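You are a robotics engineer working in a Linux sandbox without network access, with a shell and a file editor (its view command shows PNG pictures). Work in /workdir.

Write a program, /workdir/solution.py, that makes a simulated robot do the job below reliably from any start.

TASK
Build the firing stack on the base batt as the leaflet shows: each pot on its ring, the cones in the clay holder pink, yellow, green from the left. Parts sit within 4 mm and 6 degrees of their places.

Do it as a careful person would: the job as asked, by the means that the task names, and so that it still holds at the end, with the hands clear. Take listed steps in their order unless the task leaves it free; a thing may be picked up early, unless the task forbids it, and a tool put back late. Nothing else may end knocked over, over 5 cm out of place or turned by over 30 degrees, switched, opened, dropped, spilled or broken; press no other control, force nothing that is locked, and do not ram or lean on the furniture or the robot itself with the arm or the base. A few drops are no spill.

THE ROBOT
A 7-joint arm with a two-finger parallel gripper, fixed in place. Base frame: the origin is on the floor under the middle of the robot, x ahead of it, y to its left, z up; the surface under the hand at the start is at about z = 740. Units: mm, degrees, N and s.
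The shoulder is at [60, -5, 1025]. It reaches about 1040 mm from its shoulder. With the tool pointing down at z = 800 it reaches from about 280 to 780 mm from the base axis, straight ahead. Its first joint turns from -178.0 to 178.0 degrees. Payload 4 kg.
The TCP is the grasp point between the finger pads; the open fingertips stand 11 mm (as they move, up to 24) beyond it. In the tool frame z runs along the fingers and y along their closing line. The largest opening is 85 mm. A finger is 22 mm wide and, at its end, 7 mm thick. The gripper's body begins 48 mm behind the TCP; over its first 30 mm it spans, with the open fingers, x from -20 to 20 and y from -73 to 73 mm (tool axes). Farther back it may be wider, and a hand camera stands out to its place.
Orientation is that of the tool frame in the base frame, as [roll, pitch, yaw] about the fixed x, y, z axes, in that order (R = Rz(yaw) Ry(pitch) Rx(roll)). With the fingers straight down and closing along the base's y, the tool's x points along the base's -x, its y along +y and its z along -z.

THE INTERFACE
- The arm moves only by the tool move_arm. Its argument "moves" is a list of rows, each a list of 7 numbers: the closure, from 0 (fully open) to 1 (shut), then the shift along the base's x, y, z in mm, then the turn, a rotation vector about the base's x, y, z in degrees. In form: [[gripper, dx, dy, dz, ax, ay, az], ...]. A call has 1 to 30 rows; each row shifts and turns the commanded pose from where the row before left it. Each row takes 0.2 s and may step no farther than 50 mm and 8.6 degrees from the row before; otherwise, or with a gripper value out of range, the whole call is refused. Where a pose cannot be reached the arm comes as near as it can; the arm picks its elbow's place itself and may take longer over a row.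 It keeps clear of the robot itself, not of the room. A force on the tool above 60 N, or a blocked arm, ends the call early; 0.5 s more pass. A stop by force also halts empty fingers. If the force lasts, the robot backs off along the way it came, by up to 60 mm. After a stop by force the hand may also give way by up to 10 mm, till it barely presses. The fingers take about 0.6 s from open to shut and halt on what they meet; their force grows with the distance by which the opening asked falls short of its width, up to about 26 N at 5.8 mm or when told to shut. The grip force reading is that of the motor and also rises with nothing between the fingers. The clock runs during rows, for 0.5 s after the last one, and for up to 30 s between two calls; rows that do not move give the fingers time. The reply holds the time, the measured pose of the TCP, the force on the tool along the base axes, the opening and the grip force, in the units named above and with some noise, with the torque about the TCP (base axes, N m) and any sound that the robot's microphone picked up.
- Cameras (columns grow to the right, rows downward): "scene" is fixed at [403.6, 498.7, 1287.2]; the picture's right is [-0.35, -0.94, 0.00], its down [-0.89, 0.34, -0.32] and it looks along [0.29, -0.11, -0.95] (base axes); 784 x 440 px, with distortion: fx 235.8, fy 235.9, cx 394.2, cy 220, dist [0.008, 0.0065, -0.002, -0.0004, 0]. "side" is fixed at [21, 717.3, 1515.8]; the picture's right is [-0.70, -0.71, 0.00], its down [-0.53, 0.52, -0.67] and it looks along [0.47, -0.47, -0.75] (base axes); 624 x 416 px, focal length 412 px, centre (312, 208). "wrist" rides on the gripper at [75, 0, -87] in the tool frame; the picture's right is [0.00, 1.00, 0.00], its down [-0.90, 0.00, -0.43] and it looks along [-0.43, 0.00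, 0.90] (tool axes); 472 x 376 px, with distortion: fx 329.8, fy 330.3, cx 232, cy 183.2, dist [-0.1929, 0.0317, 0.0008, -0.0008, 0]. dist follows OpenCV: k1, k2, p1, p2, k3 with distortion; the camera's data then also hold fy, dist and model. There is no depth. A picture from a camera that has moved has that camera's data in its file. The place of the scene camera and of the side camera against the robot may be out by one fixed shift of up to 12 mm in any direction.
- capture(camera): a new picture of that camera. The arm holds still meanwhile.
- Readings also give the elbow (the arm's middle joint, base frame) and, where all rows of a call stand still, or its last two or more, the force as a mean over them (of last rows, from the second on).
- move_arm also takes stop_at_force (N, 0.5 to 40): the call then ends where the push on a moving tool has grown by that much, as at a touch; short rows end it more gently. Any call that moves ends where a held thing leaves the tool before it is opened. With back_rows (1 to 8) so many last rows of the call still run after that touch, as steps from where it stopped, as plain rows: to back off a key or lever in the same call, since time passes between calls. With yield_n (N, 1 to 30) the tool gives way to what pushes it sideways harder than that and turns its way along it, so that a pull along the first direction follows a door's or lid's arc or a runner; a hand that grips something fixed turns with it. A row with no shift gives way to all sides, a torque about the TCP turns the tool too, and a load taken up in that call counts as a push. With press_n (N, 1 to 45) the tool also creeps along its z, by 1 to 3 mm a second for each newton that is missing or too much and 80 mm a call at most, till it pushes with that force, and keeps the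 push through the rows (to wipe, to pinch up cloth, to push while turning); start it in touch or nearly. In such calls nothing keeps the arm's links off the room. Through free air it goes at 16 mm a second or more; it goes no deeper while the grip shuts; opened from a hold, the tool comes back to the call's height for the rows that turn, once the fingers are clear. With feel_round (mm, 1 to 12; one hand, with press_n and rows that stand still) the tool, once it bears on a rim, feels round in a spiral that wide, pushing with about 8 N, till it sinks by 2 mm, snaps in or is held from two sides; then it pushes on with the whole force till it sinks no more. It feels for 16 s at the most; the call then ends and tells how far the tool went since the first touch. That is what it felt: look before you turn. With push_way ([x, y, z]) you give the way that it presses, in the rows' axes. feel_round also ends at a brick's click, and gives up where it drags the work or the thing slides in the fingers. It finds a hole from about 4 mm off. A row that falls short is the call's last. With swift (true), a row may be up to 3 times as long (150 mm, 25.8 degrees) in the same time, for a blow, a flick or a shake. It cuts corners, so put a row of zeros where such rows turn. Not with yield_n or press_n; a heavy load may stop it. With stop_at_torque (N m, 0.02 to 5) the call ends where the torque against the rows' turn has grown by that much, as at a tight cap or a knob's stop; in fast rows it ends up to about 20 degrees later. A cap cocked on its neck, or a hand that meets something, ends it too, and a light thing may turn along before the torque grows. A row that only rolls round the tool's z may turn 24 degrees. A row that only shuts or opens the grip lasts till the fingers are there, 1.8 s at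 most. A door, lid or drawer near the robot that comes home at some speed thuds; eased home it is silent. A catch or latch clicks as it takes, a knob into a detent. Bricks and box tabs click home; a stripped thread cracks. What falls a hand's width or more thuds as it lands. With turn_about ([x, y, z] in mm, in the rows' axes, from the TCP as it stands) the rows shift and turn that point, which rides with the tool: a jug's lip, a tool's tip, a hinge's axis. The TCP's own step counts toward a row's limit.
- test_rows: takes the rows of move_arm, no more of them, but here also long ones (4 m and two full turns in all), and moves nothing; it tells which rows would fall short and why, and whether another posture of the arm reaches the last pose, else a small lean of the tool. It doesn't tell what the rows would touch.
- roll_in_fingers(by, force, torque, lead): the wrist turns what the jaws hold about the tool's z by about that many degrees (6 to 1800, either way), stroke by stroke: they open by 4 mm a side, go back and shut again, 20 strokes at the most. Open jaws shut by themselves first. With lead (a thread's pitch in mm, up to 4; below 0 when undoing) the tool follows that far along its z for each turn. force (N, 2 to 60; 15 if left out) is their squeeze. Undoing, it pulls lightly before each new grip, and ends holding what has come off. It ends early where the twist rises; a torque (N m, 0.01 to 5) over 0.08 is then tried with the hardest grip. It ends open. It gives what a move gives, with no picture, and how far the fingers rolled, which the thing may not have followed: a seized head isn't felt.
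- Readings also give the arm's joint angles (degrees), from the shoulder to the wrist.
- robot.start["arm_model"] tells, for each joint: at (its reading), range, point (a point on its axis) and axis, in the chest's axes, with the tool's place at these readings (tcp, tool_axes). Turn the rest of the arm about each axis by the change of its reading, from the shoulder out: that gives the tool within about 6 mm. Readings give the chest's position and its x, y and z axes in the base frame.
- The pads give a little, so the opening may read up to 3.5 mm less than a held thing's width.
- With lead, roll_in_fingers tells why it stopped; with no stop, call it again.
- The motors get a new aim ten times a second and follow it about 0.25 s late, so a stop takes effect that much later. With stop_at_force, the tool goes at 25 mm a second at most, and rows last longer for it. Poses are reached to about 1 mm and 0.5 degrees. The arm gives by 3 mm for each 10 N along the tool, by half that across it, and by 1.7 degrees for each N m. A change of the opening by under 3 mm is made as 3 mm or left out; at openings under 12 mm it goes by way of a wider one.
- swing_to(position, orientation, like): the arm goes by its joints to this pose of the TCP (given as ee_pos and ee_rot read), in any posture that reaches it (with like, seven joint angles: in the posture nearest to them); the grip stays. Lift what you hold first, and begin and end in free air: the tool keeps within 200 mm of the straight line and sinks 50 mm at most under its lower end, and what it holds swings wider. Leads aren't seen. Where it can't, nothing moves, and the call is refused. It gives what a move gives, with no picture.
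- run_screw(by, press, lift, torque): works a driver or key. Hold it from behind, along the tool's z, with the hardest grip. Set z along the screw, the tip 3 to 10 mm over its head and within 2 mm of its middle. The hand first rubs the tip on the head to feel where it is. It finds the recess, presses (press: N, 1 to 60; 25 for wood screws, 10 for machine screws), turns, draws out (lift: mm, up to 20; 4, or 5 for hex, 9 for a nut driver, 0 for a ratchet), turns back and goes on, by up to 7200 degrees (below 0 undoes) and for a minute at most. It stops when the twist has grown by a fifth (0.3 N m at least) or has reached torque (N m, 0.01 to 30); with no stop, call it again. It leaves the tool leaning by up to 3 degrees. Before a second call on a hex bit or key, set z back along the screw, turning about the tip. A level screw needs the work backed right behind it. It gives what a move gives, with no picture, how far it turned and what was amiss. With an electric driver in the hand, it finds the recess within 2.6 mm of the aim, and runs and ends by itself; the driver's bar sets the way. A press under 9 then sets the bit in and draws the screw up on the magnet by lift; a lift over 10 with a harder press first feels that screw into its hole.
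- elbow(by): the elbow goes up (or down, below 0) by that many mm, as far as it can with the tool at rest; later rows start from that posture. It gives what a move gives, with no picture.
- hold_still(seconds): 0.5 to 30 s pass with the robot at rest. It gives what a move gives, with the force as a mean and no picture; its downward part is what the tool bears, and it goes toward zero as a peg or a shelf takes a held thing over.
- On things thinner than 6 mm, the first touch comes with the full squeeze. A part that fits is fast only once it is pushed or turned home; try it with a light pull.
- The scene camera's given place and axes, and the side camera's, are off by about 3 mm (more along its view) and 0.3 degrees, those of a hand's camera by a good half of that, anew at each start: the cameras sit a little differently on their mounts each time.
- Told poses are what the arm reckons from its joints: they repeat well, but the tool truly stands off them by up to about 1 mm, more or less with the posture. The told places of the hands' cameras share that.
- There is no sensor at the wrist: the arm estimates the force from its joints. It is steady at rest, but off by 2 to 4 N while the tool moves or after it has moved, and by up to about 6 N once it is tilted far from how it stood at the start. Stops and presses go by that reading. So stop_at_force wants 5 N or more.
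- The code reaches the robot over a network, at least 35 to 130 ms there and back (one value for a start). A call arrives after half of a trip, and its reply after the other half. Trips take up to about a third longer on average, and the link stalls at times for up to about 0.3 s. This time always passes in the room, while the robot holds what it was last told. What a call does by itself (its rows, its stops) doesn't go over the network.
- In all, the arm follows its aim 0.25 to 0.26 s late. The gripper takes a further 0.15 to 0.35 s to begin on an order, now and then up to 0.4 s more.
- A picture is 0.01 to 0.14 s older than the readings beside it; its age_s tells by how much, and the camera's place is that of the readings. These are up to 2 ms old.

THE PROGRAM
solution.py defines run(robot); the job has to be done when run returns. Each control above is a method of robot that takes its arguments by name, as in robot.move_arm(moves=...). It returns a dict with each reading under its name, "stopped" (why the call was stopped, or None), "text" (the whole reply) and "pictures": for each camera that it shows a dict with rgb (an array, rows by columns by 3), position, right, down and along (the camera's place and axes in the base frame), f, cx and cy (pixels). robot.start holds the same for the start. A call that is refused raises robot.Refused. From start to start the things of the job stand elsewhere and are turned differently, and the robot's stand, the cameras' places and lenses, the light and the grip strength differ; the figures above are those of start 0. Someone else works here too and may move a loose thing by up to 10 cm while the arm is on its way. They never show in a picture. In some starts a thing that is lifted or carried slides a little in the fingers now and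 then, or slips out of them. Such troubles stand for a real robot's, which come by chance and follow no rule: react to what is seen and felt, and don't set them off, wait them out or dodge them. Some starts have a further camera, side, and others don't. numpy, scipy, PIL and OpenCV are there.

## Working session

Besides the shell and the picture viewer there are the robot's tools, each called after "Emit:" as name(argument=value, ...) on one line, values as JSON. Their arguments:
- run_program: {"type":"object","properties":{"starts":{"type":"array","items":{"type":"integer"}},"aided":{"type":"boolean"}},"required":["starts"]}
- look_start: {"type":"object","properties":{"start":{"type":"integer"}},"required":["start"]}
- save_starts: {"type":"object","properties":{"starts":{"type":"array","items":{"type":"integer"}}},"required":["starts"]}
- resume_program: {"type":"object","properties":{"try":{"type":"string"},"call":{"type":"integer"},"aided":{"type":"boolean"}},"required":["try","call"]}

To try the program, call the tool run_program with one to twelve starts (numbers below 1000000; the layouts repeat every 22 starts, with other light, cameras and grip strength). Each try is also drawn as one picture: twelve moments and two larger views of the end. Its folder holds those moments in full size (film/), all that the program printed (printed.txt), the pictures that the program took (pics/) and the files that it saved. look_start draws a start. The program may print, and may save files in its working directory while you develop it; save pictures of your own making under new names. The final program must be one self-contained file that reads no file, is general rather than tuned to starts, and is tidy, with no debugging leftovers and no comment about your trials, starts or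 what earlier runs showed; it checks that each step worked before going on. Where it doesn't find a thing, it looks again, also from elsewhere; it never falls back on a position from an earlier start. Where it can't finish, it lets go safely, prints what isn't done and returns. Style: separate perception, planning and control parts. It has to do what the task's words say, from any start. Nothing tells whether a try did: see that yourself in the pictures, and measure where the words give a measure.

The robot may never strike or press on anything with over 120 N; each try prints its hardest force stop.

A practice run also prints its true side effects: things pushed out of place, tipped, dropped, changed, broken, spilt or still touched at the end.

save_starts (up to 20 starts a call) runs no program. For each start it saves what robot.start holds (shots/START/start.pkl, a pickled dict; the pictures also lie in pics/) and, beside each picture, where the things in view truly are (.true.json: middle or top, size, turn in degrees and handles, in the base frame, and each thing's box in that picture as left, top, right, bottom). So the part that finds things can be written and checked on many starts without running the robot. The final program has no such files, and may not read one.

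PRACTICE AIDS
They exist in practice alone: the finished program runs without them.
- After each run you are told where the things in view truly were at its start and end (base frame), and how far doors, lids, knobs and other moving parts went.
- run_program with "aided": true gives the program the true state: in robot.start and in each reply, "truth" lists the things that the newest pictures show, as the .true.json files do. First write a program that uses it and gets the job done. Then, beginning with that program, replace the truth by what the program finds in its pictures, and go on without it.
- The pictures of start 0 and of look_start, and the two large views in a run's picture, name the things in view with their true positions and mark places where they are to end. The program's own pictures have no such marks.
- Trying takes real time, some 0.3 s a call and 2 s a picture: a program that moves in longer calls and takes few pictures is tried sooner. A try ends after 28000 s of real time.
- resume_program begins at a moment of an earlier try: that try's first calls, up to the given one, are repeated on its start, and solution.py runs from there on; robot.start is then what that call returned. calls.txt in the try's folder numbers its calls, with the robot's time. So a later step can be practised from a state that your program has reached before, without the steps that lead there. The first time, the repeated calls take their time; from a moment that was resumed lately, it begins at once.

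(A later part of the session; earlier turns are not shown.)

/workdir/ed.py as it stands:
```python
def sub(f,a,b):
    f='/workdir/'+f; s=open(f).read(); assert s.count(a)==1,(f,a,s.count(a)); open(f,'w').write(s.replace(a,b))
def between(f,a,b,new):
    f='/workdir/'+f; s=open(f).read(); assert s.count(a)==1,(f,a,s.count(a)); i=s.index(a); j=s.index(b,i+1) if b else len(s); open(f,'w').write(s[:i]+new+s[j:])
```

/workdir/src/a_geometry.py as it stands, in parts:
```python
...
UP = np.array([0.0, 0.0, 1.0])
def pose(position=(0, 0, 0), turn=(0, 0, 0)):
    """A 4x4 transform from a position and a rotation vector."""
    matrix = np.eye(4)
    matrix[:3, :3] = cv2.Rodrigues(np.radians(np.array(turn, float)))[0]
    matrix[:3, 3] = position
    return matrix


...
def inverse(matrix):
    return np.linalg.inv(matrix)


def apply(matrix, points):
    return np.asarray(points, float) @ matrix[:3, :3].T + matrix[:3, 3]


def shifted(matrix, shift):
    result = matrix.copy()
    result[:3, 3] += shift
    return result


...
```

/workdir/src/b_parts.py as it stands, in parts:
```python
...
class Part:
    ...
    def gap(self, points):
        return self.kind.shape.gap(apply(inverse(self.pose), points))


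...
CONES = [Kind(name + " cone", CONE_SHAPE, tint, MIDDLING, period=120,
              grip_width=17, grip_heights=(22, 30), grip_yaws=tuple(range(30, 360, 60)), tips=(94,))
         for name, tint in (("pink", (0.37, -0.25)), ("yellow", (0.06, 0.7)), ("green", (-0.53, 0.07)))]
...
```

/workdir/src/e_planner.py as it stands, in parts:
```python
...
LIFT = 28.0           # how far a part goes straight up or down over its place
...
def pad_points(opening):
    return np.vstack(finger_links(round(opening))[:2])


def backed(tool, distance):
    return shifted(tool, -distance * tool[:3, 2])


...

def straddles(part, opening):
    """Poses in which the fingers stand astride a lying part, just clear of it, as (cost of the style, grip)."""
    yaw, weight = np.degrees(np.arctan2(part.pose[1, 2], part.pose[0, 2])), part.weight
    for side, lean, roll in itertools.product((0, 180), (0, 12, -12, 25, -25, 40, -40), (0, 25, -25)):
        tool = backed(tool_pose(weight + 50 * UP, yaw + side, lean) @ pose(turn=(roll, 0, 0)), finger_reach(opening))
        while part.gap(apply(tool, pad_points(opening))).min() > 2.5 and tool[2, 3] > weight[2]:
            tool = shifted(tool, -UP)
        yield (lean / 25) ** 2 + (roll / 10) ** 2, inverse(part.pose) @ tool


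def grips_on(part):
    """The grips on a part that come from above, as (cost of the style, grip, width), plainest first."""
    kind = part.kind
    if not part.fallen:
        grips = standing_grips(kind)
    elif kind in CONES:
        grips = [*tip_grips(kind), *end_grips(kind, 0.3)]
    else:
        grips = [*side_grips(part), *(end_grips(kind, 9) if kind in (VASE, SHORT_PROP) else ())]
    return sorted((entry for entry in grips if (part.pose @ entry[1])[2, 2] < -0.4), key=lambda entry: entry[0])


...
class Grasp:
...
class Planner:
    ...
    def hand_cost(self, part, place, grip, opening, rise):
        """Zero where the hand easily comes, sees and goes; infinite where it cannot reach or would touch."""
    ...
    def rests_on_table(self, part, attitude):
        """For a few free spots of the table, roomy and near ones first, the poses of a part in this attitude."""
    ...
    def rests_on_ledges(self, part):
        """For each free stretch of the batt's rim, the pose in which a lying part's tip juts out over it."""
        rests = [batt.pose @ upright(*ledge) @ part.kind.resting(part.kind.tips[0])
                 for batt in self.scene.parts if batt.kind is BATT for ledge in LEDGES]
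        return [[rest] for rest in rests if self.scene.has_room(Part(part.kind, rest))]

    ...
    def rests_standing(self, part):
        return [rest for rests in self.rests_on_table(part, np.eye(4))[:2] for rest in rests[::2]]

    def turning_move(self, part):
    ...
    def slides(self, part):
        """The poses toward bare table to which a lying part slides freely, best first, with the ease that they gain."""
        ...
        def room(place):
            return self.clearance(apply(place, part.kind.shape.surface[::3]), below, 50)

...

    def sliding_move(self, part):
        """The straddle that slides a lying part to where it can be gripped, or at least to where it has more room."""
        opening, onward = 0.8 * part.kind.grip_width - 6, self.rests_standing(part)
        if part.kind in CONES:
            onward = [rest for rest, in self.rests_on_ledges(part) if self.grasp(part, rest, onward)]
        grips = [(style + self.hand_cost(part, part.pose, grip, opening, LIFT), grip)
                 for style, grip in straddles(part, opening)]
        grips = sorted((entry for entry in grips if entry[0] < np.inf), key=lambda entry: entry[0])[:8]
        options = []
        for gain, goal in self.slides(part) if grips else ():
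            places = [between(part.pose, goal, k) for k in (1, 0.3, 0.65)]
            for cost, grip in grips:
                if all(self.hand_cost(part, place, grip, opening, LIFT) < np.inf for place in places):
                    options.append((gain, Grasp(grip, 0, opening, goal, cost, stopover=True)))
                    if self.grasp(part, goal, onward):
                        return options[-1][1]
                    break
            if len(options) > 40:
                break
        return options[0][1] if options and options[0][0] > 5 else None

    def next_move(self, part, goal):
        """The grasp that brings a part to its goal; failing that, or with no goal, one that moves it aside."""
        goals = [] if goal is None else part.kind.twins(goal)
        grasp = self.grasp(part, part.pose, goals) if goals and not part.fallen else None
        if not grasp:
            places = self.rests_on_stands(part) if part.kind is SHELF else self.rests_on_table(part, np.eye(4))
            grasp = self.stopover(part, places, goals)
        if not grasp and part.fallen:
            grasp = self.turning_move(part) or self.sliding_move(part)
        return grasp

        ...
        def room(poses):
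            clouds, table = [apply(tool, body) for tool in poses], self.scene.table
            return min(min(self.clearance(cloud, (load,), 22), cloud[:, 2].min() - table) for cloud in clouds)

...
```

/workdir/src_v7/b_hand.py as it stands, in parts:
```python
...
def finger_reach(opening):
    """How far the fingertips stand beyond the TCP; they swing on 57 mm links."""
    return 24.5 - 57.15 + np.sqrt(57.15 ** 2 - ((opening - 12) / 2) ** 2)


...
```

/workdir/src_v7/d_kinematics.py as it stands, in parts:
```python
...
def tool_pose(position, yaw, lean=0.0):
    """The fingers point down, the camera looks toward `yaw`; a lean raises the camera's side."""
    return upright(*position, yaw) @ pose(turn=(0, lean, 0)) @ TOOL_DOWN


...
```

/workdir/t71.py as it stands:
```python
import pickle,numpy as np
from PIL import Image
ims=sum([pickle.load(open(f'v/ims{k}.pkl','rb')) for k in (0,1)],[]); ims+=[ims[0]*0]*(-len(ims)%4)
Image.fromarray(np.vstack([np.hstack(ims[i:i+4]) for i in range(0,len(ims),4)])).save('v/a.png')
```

```bash
cd /workdir; cat src/g_builder.py
```

```text
# ======================================================================================
# Control: looking round
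# ======================================================================================

SWEEP_RADII, SWEEP_HEIGHT, SWEEP_STEP = (540.0, 600.0, 470.0), 350.0, 22.0
REACH = 900.0  # from the shoulder


class Setback(Exception):
    """A try at a step failed; the step may be tried again."""


class Scout:
    """Moves the hand about, and keeps the scene up to date with its camera."""

    def __init__(self, robot):
        self.arm = Arm(robot)
        self.kinematics = Kinematics(robot.start)
        self.scene = Scene()
        self.planner = Planner(self.kinematics, self.scene)
        self.sweep_radii = itertools.cycle(SWEEP_RADII)
        self.middle = None

    def travel(self, tool, opening, load=None):
        """Goes to a pose over whatever stands in between. Returns whether the arm got there."""
        arm = self.arm
        for _ in range(2):
            if arm.bent_back:
                self.unbend()
            elif arm.elbow_out:
                arm.raise_elbow()
            legs = self.planner.route(arm.aim, tool, arm.spin, max(opening, arm.width), load)
            if opening > max(arm.opening, arm.width) + 3:
                arm.follow(legs.pop(0))
            arm.opening = opening
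            if arm.follow(*legs):
                return True
            if arm.reading["stopped"]:
                break
        return False

    def unbend(self):
        """Brings the arm back to its usual posture, high over the table."""
        arm, height = self.arm, self.scene.table + 380
        arm.follow([shifted(arm.aim, (height - arm.aim[2, 3]) * UP)])
        azimuth = self.kinematics.polar(arm.tool)[0]
        arm.swing_to(self.kinematics.from_polar(azimuth, 500, height, 180), like=(azimuth, 20, 0, 70, 0, 90, 0))

    def look(self):
        return View(self.arm.picture(), self.arm.tool, self.arm.width, self.scene.eye)

    def look_at(self, target, distance, spins, tilt=0.0):
        """Views of a place from several sides."""
        views = []
        for spin in sorted(spins, reverse=self.arm.spin > 180):
            self.travel(self.planner.viewpoint(target, distance, spin, tilt), FULL_OPENING)
            views.append(self.look())
        return views

    def sweep(self):
        """Views of the whole table: the hand swings along it, there and back, looking ahead."""
        from_polar, table, radius = self.kinematics.from_polar, self.scene.table, next(self.sweep_radii)
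        azimuth = home = self.kinematics.polar(self.arm.tool if self.middle is None else tool_pose(self.middle, 0))[0]
        way, views = (1 if self.arm.spin < 180 else -1), []
        for turns in range(3):
            while turns < 2 or (home - azimuth) * way > SWEEP_STEP / 2:
                self.travel(from_polar(azimuth, radius, table + SWEEP_HEIGHT, 180 - 90 * way), FULL_OPENING)
                views.append(self.look())
                if self.middle is None:
                    self.scene.learn_table(views[-1])
                ahead = np.array([from_polar(azimuth + way * angle, far, table, 0)[:3, 3]
                                  for angle in (14, 18, 22, 26) for far in range(400, 800, 25)])
                following = azimuth + way * SWEEP_STEP
                if views[-1].table_share(ahead) < 0.25 or abs(following - home) > 135 or abs(following) > 160:
                    break
                azimuth = following
            way = -way
        return views

    def find_batt(self):
        """Returns the batt and the views of the table in which it was found."""
        self.scene.learn_table(self.look())
        for _ in SWEEP_RADII:
            views = self.sweep()
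            for plate in self.scene.plates(views):
                close = self.look_at(plate.middle, 240, (85, 180, 275))
                batt = self.scene.adopt_batt(plate, close + best_views(views, plate))
                if batt:
                    return batt, views + close
        raise Setback("the batt was not found")

    def survey(self):
        """Finds the batt, on which the camera is calibrated, and all other parts. Returns the batt."""
        scene = self.scene
        batt, views = self.find_batt()
        self.middle = batt.middle
        colours = scene.colour_map(views, self.middle)
        scene.discover(scene.lacking(), colours)
        if scene.lacking():
            scene.discover(scene.lacking(), scene.colour_map(self.sweep(), self.middle))
        scene.spots = np.vstack([colours.bare_spots(45)] + [part.middle[:2] for part in scene.parts])
        return batt

    def verify(self, lost, guesses):
        """Takes a close look at the first few poses that a lost part may have. Returns the best support and pose."""
        scene, kind, best = self.scene, lost.kind, (0.0, None)
        likely = [guess for guess in guesses
                  if self.kinematics.polar(guess)[1] < REACH or np.linalg.norm((guess - lost.pose)[:2, 3]) < 130]
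        for guess in likely[:3]:
            part = Part(kind, guess)
            scene.parts.append(part)
            views = self.look_at(part.middle, 190 + kind.shape.bound, (120, 240))
            scene.forget(part)
            best = max(best, (scene.examine(part, views), part.pose), key=lambda fit: fit[0])
            if best[0] > CERTAIN:
                break
        return best

    def find_again(self, part, goal=None):
        """Looks for a part at its goal, round where it was last known, then all over. Returns whether it was found."""
        scene = self.scene
        scene.forget(part)
        spot = np.append(part.pose[:2, 3], scene.table)
        near_goal = goal is not None and agrees(part.kind, part.pose, goal, 10, 20, height=50)
        support, found = self.verify(part, [goal] if near_goal else [])
        if support < CERTAIN:
            guesses = scene.search(part, scene.colour_map(self.look_at(spot, 370, (110, 180, 250)), spot, 280))
            support, found = max((support, found), self.verify(part, guesses), key=lambda fit: fit[0])
        if support < CONFIRMED:
            support, found = self.verify(part, scene.search(part, scene.colour_map(self.sweep(), self.middle)))
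        if support > CONFIRMED:
            part.pose = found
            scene.parts.append(part)
        return support > CONFIRMED


# ======================================================================================
# Control: handling one part
# ======================================================================================

TOUCH = 6.0  # N
NUDGES = [(0, 0), (0, 0), (0.9, 0), (-0.9, 0), (0, 0.9), (0, -0.9)]


class Handler:
    """Takes parts and sets them down, and knows what the fingers hold."""

    def __init__(self, scout):
        self.scout, self.arm, self.scene, self.planner = scout, scout.arm, scout.scene, scout.planner
        self.load, self.grip, self.width, self.taken_from = None, None, 0.0, None

    def approach(self, part, goal, neighbours):
        """Brings the open hand before the part, where it has just been seen. Returns the grasp, if there is one."""
        scout, scene = self.scout, self.scene
        for _ in range(5):
            if part not in scene.parts and not scout.find_again(part, goal):
                raise Setback(f"the {part.kind.name} was not found")
            grasp, expected = self.planner.next_move(part, goal), part.pose
            if grasp is None:
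                return None
            if not scout.travel(backed(expected @ grasp.grip, APPROACH), grasp.opening):
                self.planner.failed.append(expected @ grasp.grip)
                continue
            view = scout.look()
            turns = range(-50, 61, 10) if part.kind in CONES and not part.fallen else (-3, 0, 3)
            if scene.track(part, [view], RESTING, 7, turns) < CONFIRMED or not scene.has_colour(part, [view]):
                self.planner.failed.append(expected @ grasp.grip)
                scene.forget(part)
                continue
            gone = [other for other in neighbours if other in scene.parts and scene.is_gone(other, view)]
            neighbours = [other for other in neighbours if other not in gone]
            for other in gone:
                scout.find_again(other)
            if not gone and agrees(part.kind, part.pose, expected, 4, 6):
                return grasp
        raise Setback(f"the {part.kind.name} does not stay in place")

    def give_up(self, part, grasp, reason):
        """Backs off from a part that is not as it was taken to be; it has to be looked for again."""
        self.scene.forget(part)
        self.let_go(grasp.opening)
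        raise Setback(reason)

    def take(self, part, grasp):
        """Reaches for the part, looks whether it is still there, grips it and lifts it."""
        arm, scene, expected = self.arm, self.scene, part.pose
        tool = expected @ grasp.grip
        if not arm.follow([backed(tool, APPROACH - 15)], [tool], step=8, stop_at_force=TOUCH + 2):
            self.planner.failed.append(tool)
            if np.linalg.norm(arm.tool[:3, 3] - tool[:3, 3]) > 2:
                self.give_up(part, grasp, f"the hand met something on its way to the {part.kind.name}")
        view = self.scout.look()
        gone = traces_of(part, [view], scene.parts) and scene.track(part, [view], RESTING, 4) < GONE
        if gone or not agrees(part.kind, part.pose, expected, 4, 12):
            self.give_up(part, grasp, f"the {part.kind.name} has moved")
        arm.set_opening(0)
        if abs(arm.width - grasp.width + 1) > (8 if part.fallen else 4.5):
            self.planner.failed.append(tool)
            self.give_up(part, grasp, f"the fingers missed the {part.kind.name}")
        scene.track(part, [self.scout.look()], GRIPPED, 3)
        self.load, self.grip, self.width, self.taken_from = part, inverse(part.pose) @ arm.tool, arm.width, part.pose
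        arm.follow([shifted(arm.aim, LIFT * UP)], step=14)
        self.check_load()

    def check_load(self):
        """Moves the load's model along with the hand, and notices if the fingers are empty."""
        part = self.load
        part.pose = self.arm.tool @ inverse(self.grip)
        if self.arm.lost_hold:
            self.scene.forget(part)
            self.let_go(0)
            raise Setback(f"the {part.kind.name} slipped out of the fingers")

    def let_go(self, opening):
        arm, self.load = self.arm, None
        arm.set_opening(opening)
        arm.follow([backed(arm.aim, APPROACH)], step=20)

    def carry(self, place, height):
        """Brings the load this high over a place."""
        arrived = self.scout.travel(shifted(place, height * UP) @ self.grip, 0, self.load)
        self.check_load()
        if not arrived:
            self.planner.failed.append(place @ self.grip)
            raise Setback(f"the arm did not get the {self.load.kind.name} to its place")

    def sight(self):
        """Measures how the load sits in the fingers. Returns the view."""
        self.check_load()
        view = self.scout.look()
        if self.scene.track_held(self.load, view, self.width - self.arm.width) > CLEAR:
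            self.width = self.arm.width
        self.grip = inverse(self.load.pose) @ view.tool
        return view

    def tool_over(self, place, height):
        """The tool's pose that holds the load this high over a place."""
        return shifted(self.load.kind.nearest_twin(place, self.load.pose), height * UP) @ self.grip

    def lower(self, place, height, nudge=(0, 0)):
        """Lowers the load from this height till it touches. Then it is not below its place, whatever was seen."""
        over, under = (shifted(self.tool_over(place, level), (*nudge, 0)) for level in (height, -12))
        touched = not self.arm.follow([over], [under], step=2, stop_at_force=TOUCH)
        self.check_load()
        if touched:
            self.load.pose = shifted(self.load.pose, max(place[2, 3] - self.load.pose[2, 3], 0) * UP)
            self.grip = inverse(self.load.pose) @ self.arm.tool

    def seat(self, locate, entry):
        """Lowers the load on the place that `locate` finds in a view. Returns whether it went home."""
        arm, place = self.arm, locate(self.sight())
        for nudge in NUDGES:
            for _ in range(3):
                arm.follow([self.tool_over(place, entry + 4)], step=10)
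                place = locate(self.sight())
                if np.linalg.norm((self.tool_over(place, entry + 4) - arm.tool)[:3, 3]) < 1.5:
                    break
            self.lower(place, entry + 2, nudge)
            place = locate(self.sight())
            if agrees(self.load.kind, self.load.pose, place, 2.2, 4, height=max(entry / 2, 3)):
                return True
            arm.follow([shifted(arm.aim, 5 * UP)])
        return False

    def release(self):
        """Lets go of the load and backs off. Returns a view of it."""
        self.let_go(self.arm.width + RELEASE_PLAY)
        return self.scout.look()

    def set_aside(self, place):
        """Sets the load down where nothing has to fit."""
        arm, part = self.arm, self.load
        self.carry(place, LIFT)
        self.sight()
        arm.follow([self.tool_over(place, 16)], step=10)
        self.lower(place, 16)
        self.scene.track(part, [self.release()], SET_DOWN, 4)

    def slide(self, part, grasp):
        """Bears on a part with the fingers astride it, and slides it along."""
        arm, tool = self.arm, part.pose @ grasp.grip
        arm.follow([backed(tool, 10), shifted(tool, 3 * UP)], step=10)
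        arm.follow([shifted(tool, -10 * UP)], step=2, stop_at_force=TOUCH)
        grip = inverse(part.pose) @ arm.aim
        path = [between(part.pose, grasp.goal, k) @ grip for k in np.linspace(0.1, 1, 10)]
        arm.follow(path, step=5, press_n=TOUCH, push_way=[0, 0, -1])
        arm.aim, part.pose = arm.tool, grasp.goal
        arm.follow([shifted(arm.aim, 12 * UP)], step=6)
        self.scene.forget(part)
        self.let_go(grasp.opening)

    def move_aside(self, part, grasp):
        if grasp.width:
            self.take(part, grasp)
            self.set_aside(grasp.goal)
        else:
            self.slide(part, grasp)

    def put_back(self):
        """Frees the hand: the load goes back where it came from, or else down where it is."""
        try:
            if self.load:
                self.set_aside(self.taken_from)
        except Setback:
            if self.load:
                drop = self.load.surface[:, 2].min() - self.scene.table + 10
                self.arm.follow([shifted(self.arm.aim, -drop * UP)], step=4, stop_at_force=TOUCH)
                self.scene.forget(self.load)
                self.release()


# ======================================================================================
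# Control: building the stack
# ======================================================================================

TRIES_PER_STEP, SETBACKS_IN_ALL = 7, 20


class Builder:
    """Works through the leaflet's steps, and goes back to any part that does not sit right."""

    def __init__(self, robot):
        self.scout = Scout(robot)
        self.handler, self.scene = Handler(self.scout), self.scout.scene
        self.parts = {}   # the part that each step uses, by the step's name
        self.done = set()
        self.tries = collections.Counter()

    @property
    def open_steps(self):
        return [step for step in STEPS if step.name not in self.done]

    @property
    def exposed_steps(self):
        """The finished steps whose parts no shelf covers, latest first."""
        finished = [step for step in reversed(STEPS) if step.name in self.done]
        return list(itertools.takewhile(lambda step: step.kind is not SHELF, finished)) or finished[:1]

    @property
    def stack(self):
        return [self.parts["batt"]] + [self.parts[step.name] for step in STEPS if step.name in self.done]

    def part_for(self, step):
        if step.name not in self.parts:
            spare = [part for part in self.scene.parts if part.kind is step.kind and part not in self.parts.values()]
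            self.parts[step.name] = spare[0] if spare else Part(step.kind, self.parts["batt"].pose)
        return self.parts[step.name]

    def place_of(self, step):
        """Where a step's part belongs: between its place on the batt and that on its own base."""
        batt, base = self.parts["batt"].pose, self.parts[step.base]
        on_batt = batt @ pose(step.on_batt)
        on_base = base.kind.nearest_twin(base.pose, batt) @ pose(step.place)
        return between(on_batt, on_base, step.follow)

    def locate(self, step, view):
        """The step's place, after the stack has been measured in this view."""
        if not self.scene.track_together(self.stack, [view]):
            raise Setback("the stack is not where it was")
        base = self.parts[step.base]
        if base.kind is not BATT and self.scene.plain_views(base, [view]):
            self.scene.track(base, [view], SETTLED, 2)
        elif base.kind is HOLDER:  # no search: half hidden, it looks much like its outline on the batt
            self.scene.track(base, [view], SETTLED)
        return self.place_of(step)

    def sits_right(self, step, slack=0.0):
        """Whether a step's part is well inside the tolerance; the margin narrows with each try."""
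        shift = min(step.leeway + 0.4 * (self.tries[step] - 1) + slack, 3.4)
        turn = 12 if step.kind in CONES else 4.5  # a cone's turn is hard to see, and is set by its socket
        return agrees(step.kind, self.parts[step.name].pose, self.place_of(step), shift, turn, height=3.5)

    def resting_on(self, step):
        return [later for later in STEPS if later.base == step.name and later.name in self.done]

    def reopen(self, step):
        for later in self.resting_on(step):
            self.reopen(later)
        self.done.discard(step.name)

    def loose_parts(self, apart_from=None):
        fixed = [apart_from, *self.stack]
        return [part for part in self.scene.parts if part not in fixed and part.kind is not STAND]

    def strays(self):
        """The loose parts on or over the batt that are in the next step's way: a shelf alone, or else all, top down."""
        step, frame = self.open_steps[0], inverse(self.parts["batt"].pose)
        wanted = self.part_for(step)
        loose = self.loose_parts(wanted if step.kind is not SHELF or self.sits_right(step, slack=2) else None)
        over = [part for part in loose
                if (np.abs(apply(frame @ part.pose, part.kind.shape.core)) < BATT_SHAPE.box[1])[:, :2].all(1).any()]
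        over.sort(key=lambda part: -part.surface[:, 2].max())
        return [part for part in over if part.kind is SHELF][:1] or over

    def put_aside(self, part):
        """Moves a part to a free spot. Returns whether there was a grasp for that."""
        grasp = self.handler.approach(part, None, self.loose_parts(part))
        if grasp:
            self.done -= {name for name in self.done if self.parts[name] is part}
            self.handler.move_aside(part, grasp)
        return grasp is not None

    def make_room(self, part):
        """Puts aside the nearest neighbour of a part that the hand cannot get at. Returns whether there was one."""
        topmost = [self.parts[step.name] for step in self.exposed_steps if not self.resting_on(step)]
        gaps = {other: other.gap(part.surface).min() for other in self.loose_parts(part) + topmost}
        near = [other for other in sorted(gaps, key=gaps.get) if gaps[other] < 55 and other.kind is not SHELF]
        return any(map(self.put_aside, near))

    def find_lost(self):
        """Looks for the parts that went missing, latest first; those that sit right count as done again."""
        lost = [step for step in STEPS if step.name in self.parts and self.parts[step.name] not in self.scene.parts]
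        found = [step for step in reversed(lost) if self.scout.find_again(self.parts[step.name], self.place_of(step))]
        for step in reversed(found):
            if step.kind is not SHELF and step.base in {"batt", *self.done} and self.sits_right(step, slack=0.5):
                self.done.add(step.name)

    def clear_batt(self):
        """Finds what went astray and takes it off the stack."""
        for _ in range(6):
            self.find_lost()
            strays = self.strays()
            if not strays:
                return
            moved_off = [stray for stray in strays if self.put_aside(stray)]
            if not moved_off and not self.make_room(strays[0]):
                self.scene.forget(strays[0])
                raise Setback(f"the {strays[0].kind.name} cannot be taken off the stack")
            if strays[0].kind is SHELF:
                self.inspect()

    def build(self, step):
        """Brings a step's part to its place, by way of the bare table where one grasp cannot do it."""
        handler, part = self.handler, self.part_for(step)
        for _ in range(7):
            grasp = handler.approach(part, self.place_of(step), self.loose_parts(part))
            if not grasp:
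                self.make_room(part)
                self.scene.forget(part)
                raise Setback(f"no grasp suits the {part.kind.name}")
            if self.sits_right(step, slack=-0.5):
                return
            if not grasp.stopover:
                break
            handler.move_aside(part, grasp)
        else:
            raise Setback(f"the {part.kind.name} does not come to lie within reach")
        handler.take(part, grasp)
        handler.carry(grasp.goal, step.entry + LIFT)
        if not handler.seat(functools.partial(self.locate, step), step.entry):
            self.scout.planner.failed.append(grasp.goal @ grasp.grip)
            raise Setback(f"the {step.name} does not go home")
        view = handler.release()
        self.locate(step, view)
        if self.scene.track(part, [view], SET_DOWN, 3) < CONFIRMED or not self.sits_right(step):
            raise Setback(f"the {step.name} does not sit right")

    def find_stack(self):
        """Finds the batt anew, and moves the models of all that stands on it along."""
        batt, *carried = self.stack
        before = batt.pose
        self.scene.parts = [part for part in self.scene.parts if part not in carried]
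        if not self.scout.find_again(batt, before):
            self.scene.parts.append(batt)
        for part in carried:
            part.pose = batt.pose @ inverse(before) @ part.pose
        self.scene.parts += carried

    def measure_stack(self):
        """Looks at the stack from both sides and follows it, also where it has been moved. Returns the views."""
        for _ in range(2):
            heights = [part.middle[2] for part in self.stack]
            middle = np.append(self.parts["batt"].middle[:2], (min(heights) + max(heights)) / 2)
            views = self.scout.look_at(middle, 290, (105, 255), tilt=20)
            if self.scene.track_together(self.stack, views) or self.scene.track_together(self.stack[:1], views):
                break
            self.find_stack()
        return views

    def inspect(self):
        """Reopens the steps of uncovered parts that are out of place, or that the views do not bear out."""
        views, doubted, shaken = self.measure_stack(), [], set()
        from_close_by = {part: part.pose for part in self.stack}
        for part in self.stack:
            self.scene.track(part, views, SETTLED, 2 if part.kind is HOLDER else 0)
        for step in self.exposed_steps:
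            part = self.parts[step.name]
            plain = self.scene.plain_views(part, views)
            trusted = self.scene.track(part, plain, SET_DOWN, 3) > CLEAR if plain else step.name not in shaken
            if not trusted and not self.resting_on(step):
                doubted.append(part)
            if part in doubted or not self.sits_right(step, slack=1.2):
                print(f"Inspection: the {step.name} is {'in doubt' if part in doubted else 'out of place'}.")
                self.reopen(step)
                shaken.add(step.base)
        for part in doubted:
            self.scene.forget(part)
        for part in self.stack:
            part.pose = from_close_by[part]

    def advance(self):
        """Does the first open step. Inspects the stack once the holder is full, and before and after each shelf."""
        self.clear_batt()
        step = self.open_steps[0]
        self.tries[step] += 1
        self.build(step)
        self.done.add(step.name)
        if step.kind is CONES[-1] or SHELF in [following.kind for following in [step] + self.open_steps[:1]]:
            self.inspect()

    def run(self):
        """Advances till the stack is whole. After a setback it frees the hand and takes stock."""
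        self.parts["batt"], setbacks = self.scout.survey(), 0
        while self.open_steps and self.tries[self.open_steps[0]] < TRIES_PER_STEP and setbacks < SETBACKS_IN_ALL:
            try:
                self.advance()
            except Setback as setback:
                print(f"Setback: {setback}.")
                setbacks += 1
                self.handler.put_back()
                self.find_lost()
                self.inspect()


def run(robot):
    builder = Builder(robot)
    try:
        builder.run()
    except (Setback, robot.Refused) as reason:
        print(f"Giving up: {reason}.")
        builder.handler.put_back()
    missing = ", ".join(step.name for step in builder.open_steps)
    print(f"Not done: {missing}." if missing else "The stack is built.")
```

```bash
cd /workdir; cat src/b_parts.py src/f_arm.py; cat t70.py t72.py t67.py
```

```text
# ======================================================================================
# Models: the parts and the leaflet's steps
# ======================================================================================

TABLE_HEIGHT = 740.0
PEGS = [(-83, -57), (83, -57), (0, 58)]
RINGS = [(-66.2, 24.2), (66.2, 24.2)]
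HOLDER_PLACE = (0, -49.2)
SOCKETS = [(-30, -3.1), (0, -3.1), (30, -3.1)]


@dataclass(eq=False)
class Kind:
    """What a sort of part looks like and where it is gripped."""
    name: str
    shape: Shape
    tint: tuple               # log red over green and green over blue, against the table
    brightness: tuple         # range of log brightness, against the table
    period: int = 0           # the turn after which it looks the same; 0 for round things
    raised: float = 0.0       # how high its stand holds it over the table
    grip_width: float = 0.0
    grip_heights: tuple = ()  # where the fingertips may be, best first
    grip_yaws: tuple = tuple(range(0, 360, 15))
    grip_rolls: tuple = (0,)  # sideways leans, for a part that cannot be gripped from just any side
    tips: tuple = ()          # the tilts in which it can lie once it has fallen over

    def resting(self, tilt):
        """Its pose when it rests on a level top with this tilt, with its middle over the origin."""
        tipped = pose(turn=(tilt, 0, 0)) @ pose(-self.shape.middle)
        return shifted(tipped, -apply(tipped, self.shape.surface)[:, 2].min() * UP)

    def twins(self, place):
        """The poses in which it fills the same place."""
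        return [place @ upright(0, 0, 0, turn) for turn in range(0, 360, self.period or 15)]

    def nearest_twin(self, place, actual):
        turn = yaw_of(inverse(place) @ actual)
        return place @ upright(0, 0, 0, turn - wrap(turn, self.period) if self.period else turn)


@dataclass(eq=False)
class Part:
    kind: Kind
    pose: np.ndarray

    @property
    def middle(self):
        return apply(self.pose, self.kind.shape.middle)

    @property
    def weight(self):
        """Its centre of mass."""
        return apply(self.pose, self.kind.shape.core.mean(0))

    @property
    def surface(self):
        return apply(self.pose, self.kind.shape.surface)

    @property
    def fallen(self):
        return bool(self.kind.tips) and tilt_of(self.pose) > 45

    def gap(self, points):
        return self.kind.shape.gap(apply(inverse(self.pose), points))


def agrees(kind, actual, place, shift, turn, height=4.0):
    """Whether a part's pose is within these limits of a place."""
    place = kind.nearest_twin(place, actual)
    offset = actual[:3, 3] - place[:3, 3]
    return (np.linalg.norm(offset[:2]) < shift and abs(offset[2]) < height
            and np.linalg.norm(turn_of(inverse(place) @ actual)) < turn)


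def pot(levels, bore, floor=5):
    return Shape([Loft(levels)], [Loft([(floor, bore), (levels[-1][0], bore)])])


def prop(length):
    peg = Loft([(length, 6.5), (length + 14, 6.5), (length + 16, 4.7)], spacing=1.5)
    return Shape([Loft([(0, 13.5), (length, 13.5)], spacing=2), peg])


def slab(width, depth, height, at=(0, 0), chamfer=0.0, floor=0.0):
    return Loft([(floor, 1), (height, 1)], rectangle(width, depth, chamfer), at, spacing=3)


def rings(height):
    return [Loft([(0, 28), (height, 28)], at=at) for at in RINGS]


BATT_SHAPE = Shape([slab(200, 150, 16)] + [Loft([(16, 6), (22.5, 6), (24, 4.5)], at=at) for at in PEGS],
                   lines=rings(17.2) + [slab(101, 37, 17.2, HOLDER_PLACE)])
SHELF_SHAPE = Shape([slab(200, 150, 8)], [Loft([(-1, 8.2), (8, 8.2)], at=at, spacing=1.5) for at in PEGS]
                    + [slab(24, 48, 8, (x, 0), chamfer=2, floor=-1) for x in (-22, 22)], rings(9.2))
STAND_SHAPE = Shape([slab(16, 120, 18, (x, 1)) for x in (-60, 60)] + [slab(104, 16, 18, (0, -47))])
HOLDER_SHAPE = Shape([slab(96, 32, 14)], [Loft([(5, 22.1), (14, 22.1)], TRIANGLE, at, 1.5) for at in SOCKETS])
RACK_SHAPE = Shape([slab(124, 44, 12)], [Loft([(-1, 12), (12, 12)], at=(x, 0)) for x in (-40, 0, 40)])
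CONE_SHAPE = Shape([Loft([(0, 18.6), (9.6, 19.5), (58, 7.85)], TRIANGLE, spacing=1.5)])
DISH_SHAPE = Shape([Loft([(0, 26.5), (2, 28), (11, 28)])], [Loft([(5, 22), (9, 22)]), Loft([(9, 22), (11, 24)])])
LID_SHAPE = Shape([Loft([(0, 18.5), (2, 20), (7, 20)]), Loft([(7, 27), (10, 27)]),
                   Loft([(10, 7), (24, 9), (27, 7)], spacing=1.5)])
JAR_SHAPE = pot([(0, 22), (4.5, 26), (42, 26)], 22)
VASE_SHAPE = pot([(0, 18), (12.3, 25), (42, 25), (54.7, 13.5), (66, 15)], 10.9)
BOWL_SHAPE = pot([(0, 16), (6, 17.5), (14.4, 26), (36, 28)], 24.1, floor=8)
CUP_SHAPE = pot([(0, 17.6), (5, 21), (38.7, 23)], 18.9)

DARK, MIDDLING, LIGHT = (-1.1, -0.2), (-1.0, 0.05), (-0.15, 0.6)
BATT = Kind("batt", BATT_SHAPE, (-0.05, -0.08), LIGHT, period=360)
RACK = Kind("cone rack", RACK_SHAPE, (0.13, 0.15), MIDDLING, period=180)
STAND = Kind("shelf stand", STAND_SHAPE, (0.13, 0.15), MIDDLING, period=360)
SHELF = Kind("shelf", SHELF_SHAPE, (-0.05, -0.08), LIGHT, period=360, raised=18,
             grip_width=20, grip_heights=(-3, 2.5), grip_yaws=(90, 270))
HOLDER = Kind("cone holder", HOLDER_SHAPE, (0.43, 0.1), MIDDLING, period=360,
              grip_width=32, grip_heights=(3,), grip_yaws=(0, 180), grip_rolls=(0, 7, -7, 13, -13))
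CONES = [Kind(name + " cone", CONE_SHAPE, tint, MIDDLING, period=120,
              grip_width=17, grip_heights=(22, 30), grip_yaws=tuple(range(30, 360, 60)), tips=(94,))
         for name, tint in (("pink", (0.37, -0.25)), ("yellow", (0.06, 0.7)), ("green", (-0.53, 0.07)))]
JAR = Kind("jar", JAR_SHAPE, (-0.4, -0.4), MIDDLING, grip_width=52, grip_heights=(12, 22, 30), tips=(90, 180))
LID = Kind("lid", LID_SHAPE, (-0.54, -0.48), MIDDLING, grip_width=18, grip_heights=(13,))
VASE = Kind("vase", VASE_SHAPE, (-0.42, 0.02), MIDDLING, grip_width=50, grip_heights=(22, 30), tips=(90,))
BOWL = Kind("bowl", BOWL_SHAPE, (0.4, -0.02), MIDDLING, grip_width=56, grip_heights=(15, 22), tips=(85, 55, 180))
CUP = Kind("cup", CUP_SHAPE, (0.06, 0.42), MIDDLING, grip_width=46, grip_heights=(12, 20, 28), tips=(87, 180))
DISH = Kind("dish", DISH_SHAPE, (-0.08, -0.15), LIGHT, grip_width=56, grip_heights=(3,))
TALL_PROP = Kind("tall prop", prop(78), (0.13, 0.05), DARK, grip_width=27, grip_heights=(50, 60), tips=(90,))
SHORT_PROP = Kind("short prop", prop(50), (-0.09, -0.17), DARK, grip_width=27, grip_heights=(24, 34), tips=(90,))

LOOSE_THINGS = [SHELF, SHELF, HOLDER, RACK, LID, JAR, VASE, BOWL, CUP, DISH,
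                *[TALL_PROP] * 3, *[SHORT_PROP] * 3, *CONES]


@dataclass(eq=False)
class Step:
    """One part of the leaflet and its place in the frame of an earlier part."""
    name: str
    kind: Kind
    base: str
    place: tuple
    entry: float = 0.0   # how far it sinks onto a peg or into a socket
    follow: float = 0.5  # how much of its base's error it takes over
    leeway: float = 2.1  # how far off it may be set down at the first try

    @property
    def on_batt(self):
        """Its place in the batt's frame."""
        return sum((step.on_batt for step in STEPS if step.name == self.base), np.array(self.place, float))


CORNERS = ("left", "right", "back")
STEPS = [
    Step("holder", HOLDER, "batt", (*HOLDER_PLACE, 16), leeway=1.4),
    *[Step(kind.name, kind, "holder", (*socket, 5), 9, follow=1, leeway=2.5) for kind, socket in zip(CONES, SOCKETS)],
    Step("jar", JAR, "batt", (*RINGS[0], 16)),
    Step("vase", VASE, "batt", (*RINGS[1], 16)),
    Step("lid", LID, "jar", (0, 0, 35), 7),
    *[Step(corner + " tall prop", TALL_PROP, "batt", (*peg, 16), 8) for corner, peg in zip(CORNERS, PEGS)],
    Step("lower shelf", SHELF, "batt", (0, 0, 94), 16),
    Step("dish", DISH, "lower shelf", (*RINGS[0], 8)),
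    Step("cup", CUP, "lower shelf", (*RINGS[1], 8)),
    Step("bowl", BOWL, "dish", (0, 0, 5), 6),
    *[Step(corner + " short prop", SHORT_PROP, corner + " tall prop", (0, 0, 86), 8) for corner in CORNERS],
    Step("top shelf", SHELF, "batt", (0, 0, 152), 16),
]
# ======================================================================================
# Control: moving the arm
# ======================================================================================

def paced(path, step, turn):
    """Poses along a path, one for each row, that start and end gently."""
    legs = [max(np.linalg.norm(b[:3, 3] - a[:3, 3]) / step, np.linalg.norm(turn_of(b @ inverse(a))) / turn, 1e-6)
            for a, b in zip(path, path[1:])]
    marks = np.concatenate([[0], np.cumsum(legs)])
    if marks[-1] < 1e-3:
        return []
    count = int(np.ceil(marks[-1] + min(marks[-1], 1.5)))
    speeds = np.minimum(np.minimum(np.arange(count), np.arange(count)[::-1]) + 1, 2.5) / 2.5
    while marks[-1] > speeds.sum():
        speeds = np.insert(speeds, len(speeds) // 2, 1.0)
    places = np.interp(np.cumsum(speeds) / speeds.sum() * marks[-1], marks, np.arange(len(path)))
    legs = np.minimum(places.astype(int), len(path) - 2)
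    return [between(path[leg], path[leg + 1], place - leg) for leg, place in zip(legs, places)]


class Arm:
    """Turns poses into rows, and keeps track of the commanded pose that rows start from."""

    def __init__(self, robot):
        self.robot = robot
        self.reading = robot.start
        self.aim = self.tool
        self.opening = FULL_OPENING

    @property
    def tool(self):
        turn = Rotation.from_euler("xyz", self.reading["ee_rot"], degrees=True)
        return pose(self.reading["ee_pos"], turn.as_rotvec(degrees=True))

    @property
    def width(self):
        return self.reading["width"]

    @property
    def lost_hold(self):
        return self.width < 4 or "left the tool" in (self.reading["stopped"] or "")

    @property
    def spin(self):
        return self.reading["joint angles"][6] + 180

    @property
    def bent_back(self):
        """Whether the shoulder or the wrist is bent the other way than the plans assume."""
        return min(self.reading["joint angles"][joint] for joint in (1, 5)) < -5

    @property
    def elbow_out(self):
        return abs(self.reading["joint angles"][2]) > 55

    def send(self, poses, **options):
        """Runs one row for each pose. Returns whether the arm got through them."""
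        for first in range(0, len(poses), 30):
            rows, closure = [], float(np.clip(1 - self.opening / FULL_OPENING, 0, 1))
            for target in poses[first:first + 30]:
                step = [*(target[:3, 3] - self.aim[:3, 3]), *turn_of(target @ inverse(self.aim))]
                rows.append([closure] + [round(float(value), 3) for value in step])
                self.aim = target
            self.reading = self.robot.move_arm(moves=rows, **options)
            if self.reading["stopped"] or "out of reach" in self.reading["text"]:
                self.aim = self.tool
                return False
        self.aim = between(self.aim, self.tool, 0.3)
        return True

    def follow(self, *legs, step=45.0, **options):
        """Goes along each leg, a list of poses, slowing at its end."""
        poses = [self.aim]
        for leg in legs:
            poses += paced([poses[-1], *leg], step, 8.2)
        return self.send(poses[1:] + poses[-1:], **options)

    def swing_to(self, tool, like):
        """Goes to a pose by the joints, in the posture that is nearest to these joint angles."""
        turn = Rotation.from_matrix(tool[:3, :3]).as_euler("xyz", degrees=True)
        with contextlib.suppress(self.robot.Refused):
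            self.reading = self.robot.swing_to(position=tool[:3, 3].tolist(), orientation=turn.tolist(),
                                               like=[float(angle) for angle in like])
        self.aim = self.tool

    def raise_elbow(self):
        with contextlib.suppress(self.robot.Refused):
            self.reading = self.robot.elbow(by=300)

    def set_opening(self, opening):
        self.opening = opening
        self.send([self.aim])

    def picture(self):
        return self.robot.capture(camera="wrist")["pictures"]["wrist"]
from t67 import *
from PIL import Image
def draw(S,c,K,text):
    im=np.full((360,360,3),235,np.uint8); m=c.middle[:2]; px=lambda q:((q[...,:2]-m)*(1.3,-1.3)+180).round().astype(np.int32)
    for s in S.spots: cv2.circle(im,tuple(map(int,px(s))),2,(0,160,0),-1)
    for p in sorted(S.parts,key=lambda p:p.middle[2]):
        cv2.fillConvexPoly(im,cv2.convexHull(px(p.surface)),(255,0,0) if p is c else (150,150,150) if p.kind in(BATT,SHELF,STAND) else (200,130,60) if p.kind is RACK else (60,60,200))
    d=unit(K.shoulder[:2]-m); cv2.arrowedLine(im,tuple(map(int,px(m+100*d))),tuple(map(int,px(m+130*d))),(0,0,0),2)
    cv2.putText(im,text,(4,14),0,.45,(0,0,0),1); cv2.rectangle(im,(0,0),(359,359),(0,0,0)); return im
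if __name__=='__main__':
  rng=np.random.default_rng(1); ims=[]; C=collections.Counter()
  for n,d in sorted(scenes().items()):
    for j,(L,S,K,P,c) in enumerate(cases(d,rng,['pink cone','yellow cone','green cone'],2)):
        if n%2!=int(sys.argv[1]): continue
        for k in range(4):
            g=P.next_move(c,None)
            if g is None or g.width: break
            c.pose=g.goal
        ok=g is not None and g.width>0; C[ok,k]+=1
        if not ok:
            o=7.6; gr=[P.hand_cost(c,c.pose,g,o,LIFT) for s,g in straddles(c,o)]; st=P.rests_standing(c)
            led=[bool(P.grasp(c,r,st)) for r, in P.rests_on_ledges(c)]
            ims.append(draw(S,c,K,f'{n} {j} k{k} straddles {np.isfinite(gr).sum()} slides {len(P.slides(c))} ledges {sum(led)}/{len(led)}'))
  print(C); pickle.dump(ims,open(f'v/ims{sys.argv[1]}.pkl','wb'))
from t70 import *
rng=np.random.default_rng(1)
for n,d in sorted(scenes().items()):
    out=[]
    for j,(L,S,K,P,c) in enumerate(cases(d,rng,['pink cone','green cone'],1)):
        st=P.rests_standing(c); rests=[r for r, in P.rests_on_ledges(c)]
        out.append(''.join('+' if P.grasp(c,r,st) else 'p' if any(P.hand_cost(c,r,g,w+11,LIFT)<np.inf for s,g,w in grips_on(Part(c.kind,r)) if w<20) else '-' for r in rests))
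        if n==0 and j==0:
            print(len(st),[r[:2,3].round() for r in st[::12]])
            for r in rests:
                print(r[:3,3].round(),K.polar(r)[:2].round())
                for s,g,w in grips_on(Part(c.kind,r)):
                    if w<20 and s<.6: print('   ',round(s,1),why(P,c,r,g,w+11,LIFT))
    print(n,out)
from t17 import *
import collections
def scenes():
    seen={}
    for d in sorted(glob.glob('runs/039_*')+glob.glob('runs/04[01]_*')):
        n=int(d.split('start')[1])
        if n%22 not in seen and n!=132009: seen[n%22]=d[5:]
    return seen
def cases(d,rng,names,per):
    L,S,K,P=setup(d,30); P.failed=[]
    takes={}
    for t in L['tracks']:
        if t['by']=='take' and t['spreads']==GRIPPED: takes.setdefault(t['kind'],[]).append(t)
    for name in names:
      for t in takes.get(name,[]):
        for k in range(per):
            S.parts=parts_of(L['views'][t['view']]['parts']); c=min((p for p in S.parts if p.kind.name==name),key=lambda p:np.linalg.norm(p.pose[:3,3]-t['after'][:3,3])); S.forget(c)
            batt=S.parts[0]; home=c.middle[:2].copy()
            for _ in range(200):
                f=rng.choice([0,0,.2,.5]); xy=home+(batt.middle[:2]-home)*f+rng.normal(0,28,2)
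                c.pose=upright(*xy,S.table,rng.uniform(0,360))@c.kind.resting(c.kind.tips[0])
                if all(o.gap(c.surface).min()>0.5 for o in S.parts): break
            else: continue
            S.parts.append(c); yield L,S,K,P,c
if __name__=='__main__':
    rng=np.random.default_rng(1); C=collections.Counter(); names=sys.argv[2:]
    for n,d in sorted(scenes().items()):
        for L,S,K,P,c in cases(d,rng,names,int(sys.argv[1])):
            g=P.next_move(c,None); key=c.kind.name.split()[-1]
            C[key,'none' if g is None else 'drag' if not g.width else 'grasp']+=1
            if g is None or not g.width: print(n,c.kind.name,'drag' if g else 'NONE','r',round(K.polar(c.pose)[1]),[(p.kind.name,round(p.gap(c.surface).min())) for p in S.parts if p is not c and p.gap(c.surface).min()<30],flush=True)
    print(sorted(C.items()))
```

```bash
cd /workdir; python3 - <<'E'
from ed import *
sub('src/e_planner.py',"""        return [rest for rests in self.rests_on_table(part, np.eye(4))[:2] for rest in rests[::2]]
""","""        return [rest for rests in self.rests_on_table(part, np.eye(4)) for rest in rests[::2]]
""")
E
./build.sh; time python3 t72.py
```

```text
2117 lines
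60 [array([729., -14.]), array([729., -89.]), array([ 504., -264.]), array([ 654., -314.]), array([ 579., -314.])]
[525. 127. 762.] [ 15. 482.]
    0.0 strain [inf inf inf] post [770. 134. -12.] spin 167 low 2.0 room -10.8 self 3.9
    0.0 strain [inf inf inf] post [770. 134. 168.] spin 347 low 2.9 room -11.2 self 3.9
    0.2 strain [inf inf inf] post [796. 139. -13.] spin 167 low -14.3 room -11.3 self 3.7
    0.2 strain [inf inf inf] post [741. 129. -12.] spin 167 low 2.8 room -9.1 self 3.4
    0.2 strain [inf inf inf] post [796. 139. 167.] spin 347 low 3.2 room -11.5 self 3.7
    0.2 strain [inf inf inf] post [741. 129. 168.] spin 347 low 2.8 room -4.1 self 3.4
    0.5 strain [0.4 0.4 inf] post [705. 105. -10.] spin 167 low 3.0 room -2.8 self 3.4
    0.5 strain [inf inf inf] post [705. 105. 170.] spin 347 low 3.0 room 2.2 self 3.4
[383. 124. 762.] [ 21. 346.]
    0.0 strain [inf inf inf] post [136. -87. -64.] spin 336 low 2.0 room 5.4 self 3.9
    0.0 strain [inf inf inf] post [136. -87. 116.] spin 156 low 2.9 room 5.4 self 3.9
    0.2 strain [inf inf inf] post [148. -84. -74.] spin 336 low -14.3 room 6.8 self 3.7
    0.2 strain [inf inf inf] post [137. -80. -48.] spin 336 low 2.8 room 4.3 self 3.4
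    0.2 strain [inf inf inf] post [148. -84. 106.] spin 156 low 3.2 room 6.8 self 3.7
    0.2 strain [inf inf inf] post [137. -80. 132.] spin 156 low 2.8 room 4.3 self 3.4
    0.5 strain [inf inf inf] post [154. -61. -30.] spin 336 low 3.0 room 3.8 self 3.4
    0.5 strain [inf inf inf] post [154. -61. 150.] spin 156 low 3.0 room 3.8 self 3.4
[505.  90. 762.] [ 11. 454.]
    0.0 strain [0. 0. 0.] post [495.  63. -26.] spin 87 low 2.1 room -7.1 self 3.9
    0.0 strain [1.5 1.4 1.3] post [495.  63. 154.] spin 267 low 2.9 room -4.0 self 3.9
    0.2 strain [0. 0. 0.] post [510.  70. -23.] spin 87 low -14.2 room -5.8 self 3.7
    0.2 strain [0. 0. 0.] post [482.  57. -31.] spin 87 low 2.8 room -4.0 self 3.4
    0.2 strain [1.8 1.6 1.5] post [510.  70. 157.] spin 267 low 3.2 room -4.0 self 3.7
    0.2 strain [1.3 1.1 1. ] post [482.  57. 149.] spin 267 low 2.8 room -4.0 self 3.4
    0.5 strain [0. 0. 0.] post [469.  50. -37.] spin 86 low 3.1 room -4.0 self 3.4
    0.5 strain [0.9 0.7 0.7] post [469.  50. 143.] spin 266 low 3.1 room -4.0 self 3.4
[405.  89. 762.] [ 14. 356.]
    0.0 strain [0. 0. 0.] post [408.  56. -13.] spin 86 low 2.1 room -6.9 self 3.9
    0.0 strain [inf inf inf] post [408.  56. 167.] spin 266 low 2.9 room -5.1 self 3.9
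    0.2 strain [0. 0. 0.] post [425.  62. -10.] spin 86 low -14.2 room -7.3 self 3.7
    0.2 strain [0. 0. 0.] post [391.  50. -16.] spin 86 low 2.8 room -7.0 self 3.4
    0.2 strain [inf inf inf] post [425.  62. 170.] spin 266 low 3.2 room -7.3 self 3.7
    0.2 strain [inf inf 1.8] post [391.  50. 164.] spin 266 low 2.8 room -1.1 self 3.4
    0.5 strain [0. 0. 0.] post [375.  42. -21.] spin 85 low 3.1 room -6.6 self 3.4
    0.5 strain [inf 1.6 1.3] post [375.  42. 159.] spin 265 low 3.1 room 3.8 self 3.4
[526.  87. 762.] [ 11. 474.]
    0.0 strain [inf inf inf] post [765. 135.  -8.] spin 171 low 2.0 room -0.9 self 3.9
    0.0 strain [inf inf inf] post [765. 135. 172.] spin 351 low 2.9 room -0.9 self 3.9
    0.2 strain [inf inf inf] post [791. 139.  -9.] spin 171 low -14.3 room -6.5 self 3.7
    0.2 strain [inf inf inf] post [736. 130.  -8.] spin 171 low 2.8 room 4.3 self 3.4
    0.2 strain [inf inf inf] post [791. 139. 171.] spin 351 low 3.2 room -6.5 self 3.7
    0.2 strain [inf inf inf] post [736. 130. 172.] spin 351 low 2.8 room 4.3 self 3.4
    0.5 strain [0.2 0.3 inf] post [700. 103.  -6.] spin 171 low 3.1 room 3.8 self 3.4
    0.5 strain [inf inf inf] post [700. 103. 174.] spin 351 low 3.1 room 3.8 self 3.4
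[384.  84. 762.] [ 15. 334.]
    0.0 strain [inf inf inf] post [ 102. -127. -104.] spin 343 low 2.0 room 5.4 self 3.9
    0.0 strain [inf inf inf] post [ 102. -127.   76.] spin 163 low 2.9 room 5.4 self 3.9
    0.2 strain [inf inf inf] post [ 118. -105. -101.] spin 343 low -14.3 room 6.8 self 3.7
    0.2 strain [inf inf inf] post [ 104. -126.  -71.] spin 343 low 2.8 room 4.3 self 3.4
    0.2 strain [inf inf inf] post [ 118. -105.   79.] spin 163 low 3.2 room 6.8 self 3.7
    0.2 strain [inf inf inf] post [ 104. -126.  109.] spin 163 low 2.8 room 4.3 self 3.4
    0.5 strain [inf inf inf] post [125. -81. -31.] spin 344 low 3.0 room 3.8 self 3.4
    0.5 strain [inf inf inf] post [125. -81. 149.] spin 164 low 3.0 room 3.8 self 3.4
0 ['+p-++p', '+p-++p']
1 ['++ppp+', '++ppp+']
2 ['-+ppp-', '-+ppp-']
3 ['++++p+', '++++p+']
4 ['p+--p+', 'p+--p+']
5 ['++-pp+', '++-pp+']
6 ['+p-++p', '+p-++p']
7 ['p+++p+', 'p+++p+']
8 ['+-+++p', '+-+++p']
9 ['++pp++', '++pp++']
10 ['++++++', '++++++']
11 ['p+++p+', 'p+++p+']
12 ['++-+++', '++-+++']
13 ['++++++', '++++++']
14 ['+p-++p', '+p-++p']
15 ['+-p+pp', '+ppppp']
16 ['++ppp+', '++ppp+']
17 ['p+p+p+', 'p+p+p+']
18 ['++p+++', '++p+++']
19 ['-+p+++', '-+++++']
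real	1m41.245s
user	1m40.444s
sys	0m0.666s
```

```bash
cd /workdir; python3 - <<'E'
from ed import *
between('src/e_planner.py','def straddles(part, opening):','def grips_on(part):','''def straddles(part):
    """Ways in which the fingers stand astride a lying part, just clear of it, as (cost of the style, grip, opening)."""
    axis, weight = part.pose[:3, 2], part.weight
    yaw = np.degrees(np.arctan2(axis[1], axis[0]))
    ways = itertools.product(enumerate((0.8, 0.6)), (0, 10, -10), (0, 180), (0, 12, -12, 25, -25, 40, -40), (0, 25, -25))
    for (narrow, share), along, side, lean, roll in ways:
        opening = share * part.kind.grip_width - 6
        tool = tool_pose(weight + along * axis + 50 * UP, yaw + side, lean) @ pose(turn=(roll, 0, 0))
        tool = backed(tool, finger_reach(opening))
        while (gap := part.gap(apply(tool, pad_points(opening))).min()) > 2.5 and tool[2, 3] > weight[2]:
            tool = shifted(tool, (1.5 - gap) * UP)
        yield 3 * narrow + abs(along) / 4 + (lean / 25) ** 2 + (roll / 10) ** 2, inverse(part.pose) @ tool, opening


''')
between('src/e_planner.py','    def sliding_move(self, part):','    def next_move(','''    def sliding_move(self, part):
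        """The straddle that slides a lying part to where it can be gripped, or at least to where it has more room."""
        onward = self.rests_standing(part)
        if part.kind in CONES:
            onward = [rest for rest, in self.rests_on_ledges(part) if self.grasp(part, rest, onward)]
        grasps = [Grasp(grip, 0, opening, None, style + self.hand_cost(part, part.pose, grip, opening, LIFT), True)
                  for style, grip, opening in straddles(part)]
        grasps = sorted((grasp for grasp in grasps if grasp.cost < np.inf), key=lambda grasp: grasp.cost)[:12]
        options = []
        for gain, goal in self.slides(part) if grasps else ():
            places = [between(part.pose, goal, k) for k in (1, 0.3, 0.65)]
            for grasp in grasps:
                if all(self.hand_cost(part, place, grasp.grip, grasp.opening, LIFT) < np.inf for place in places):
                    options.append((gain, replace(grasp, goal=goal)))
                    if self.grasp(part, goal, onward):
                        return options[-1][1]
                    break
            if len(options) > 40:
                break
        return options[0][1] if options and options[0][0] > 5 else None

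''')
s=open('t70.py').read().replace("o=7.6; gr=[P.hand_cost(c,c.pose,g,o,LIFT) for s,g in straddles(c,o)]","gr=[P.hand_cost(c,c.pose,g,o,LIFT) for s,g,o in straddles(c)]"); open('t70.py','w').write(s)
E
./build.sh; python3 --version; (time python3 t70.py 0) 2>&1 | tail -5 & (time python3 t70.py 1) 2>&1 | tail -5; wait; python3 t71.py
```

```text
2121 lines
Python 3.13.15
Counter({(np.True_, 0): 37, (np.True_, 1): 22, (False, 0): 1})

real	3m39.331s
user	3m33.532s
sys	0m2.190s
Counter({(np.True_, 0): 33, (np.True_, 1): 23, (False, 0): 4})

real	4m0.488s
user	3m54.806s
sys	0m1.246s
```

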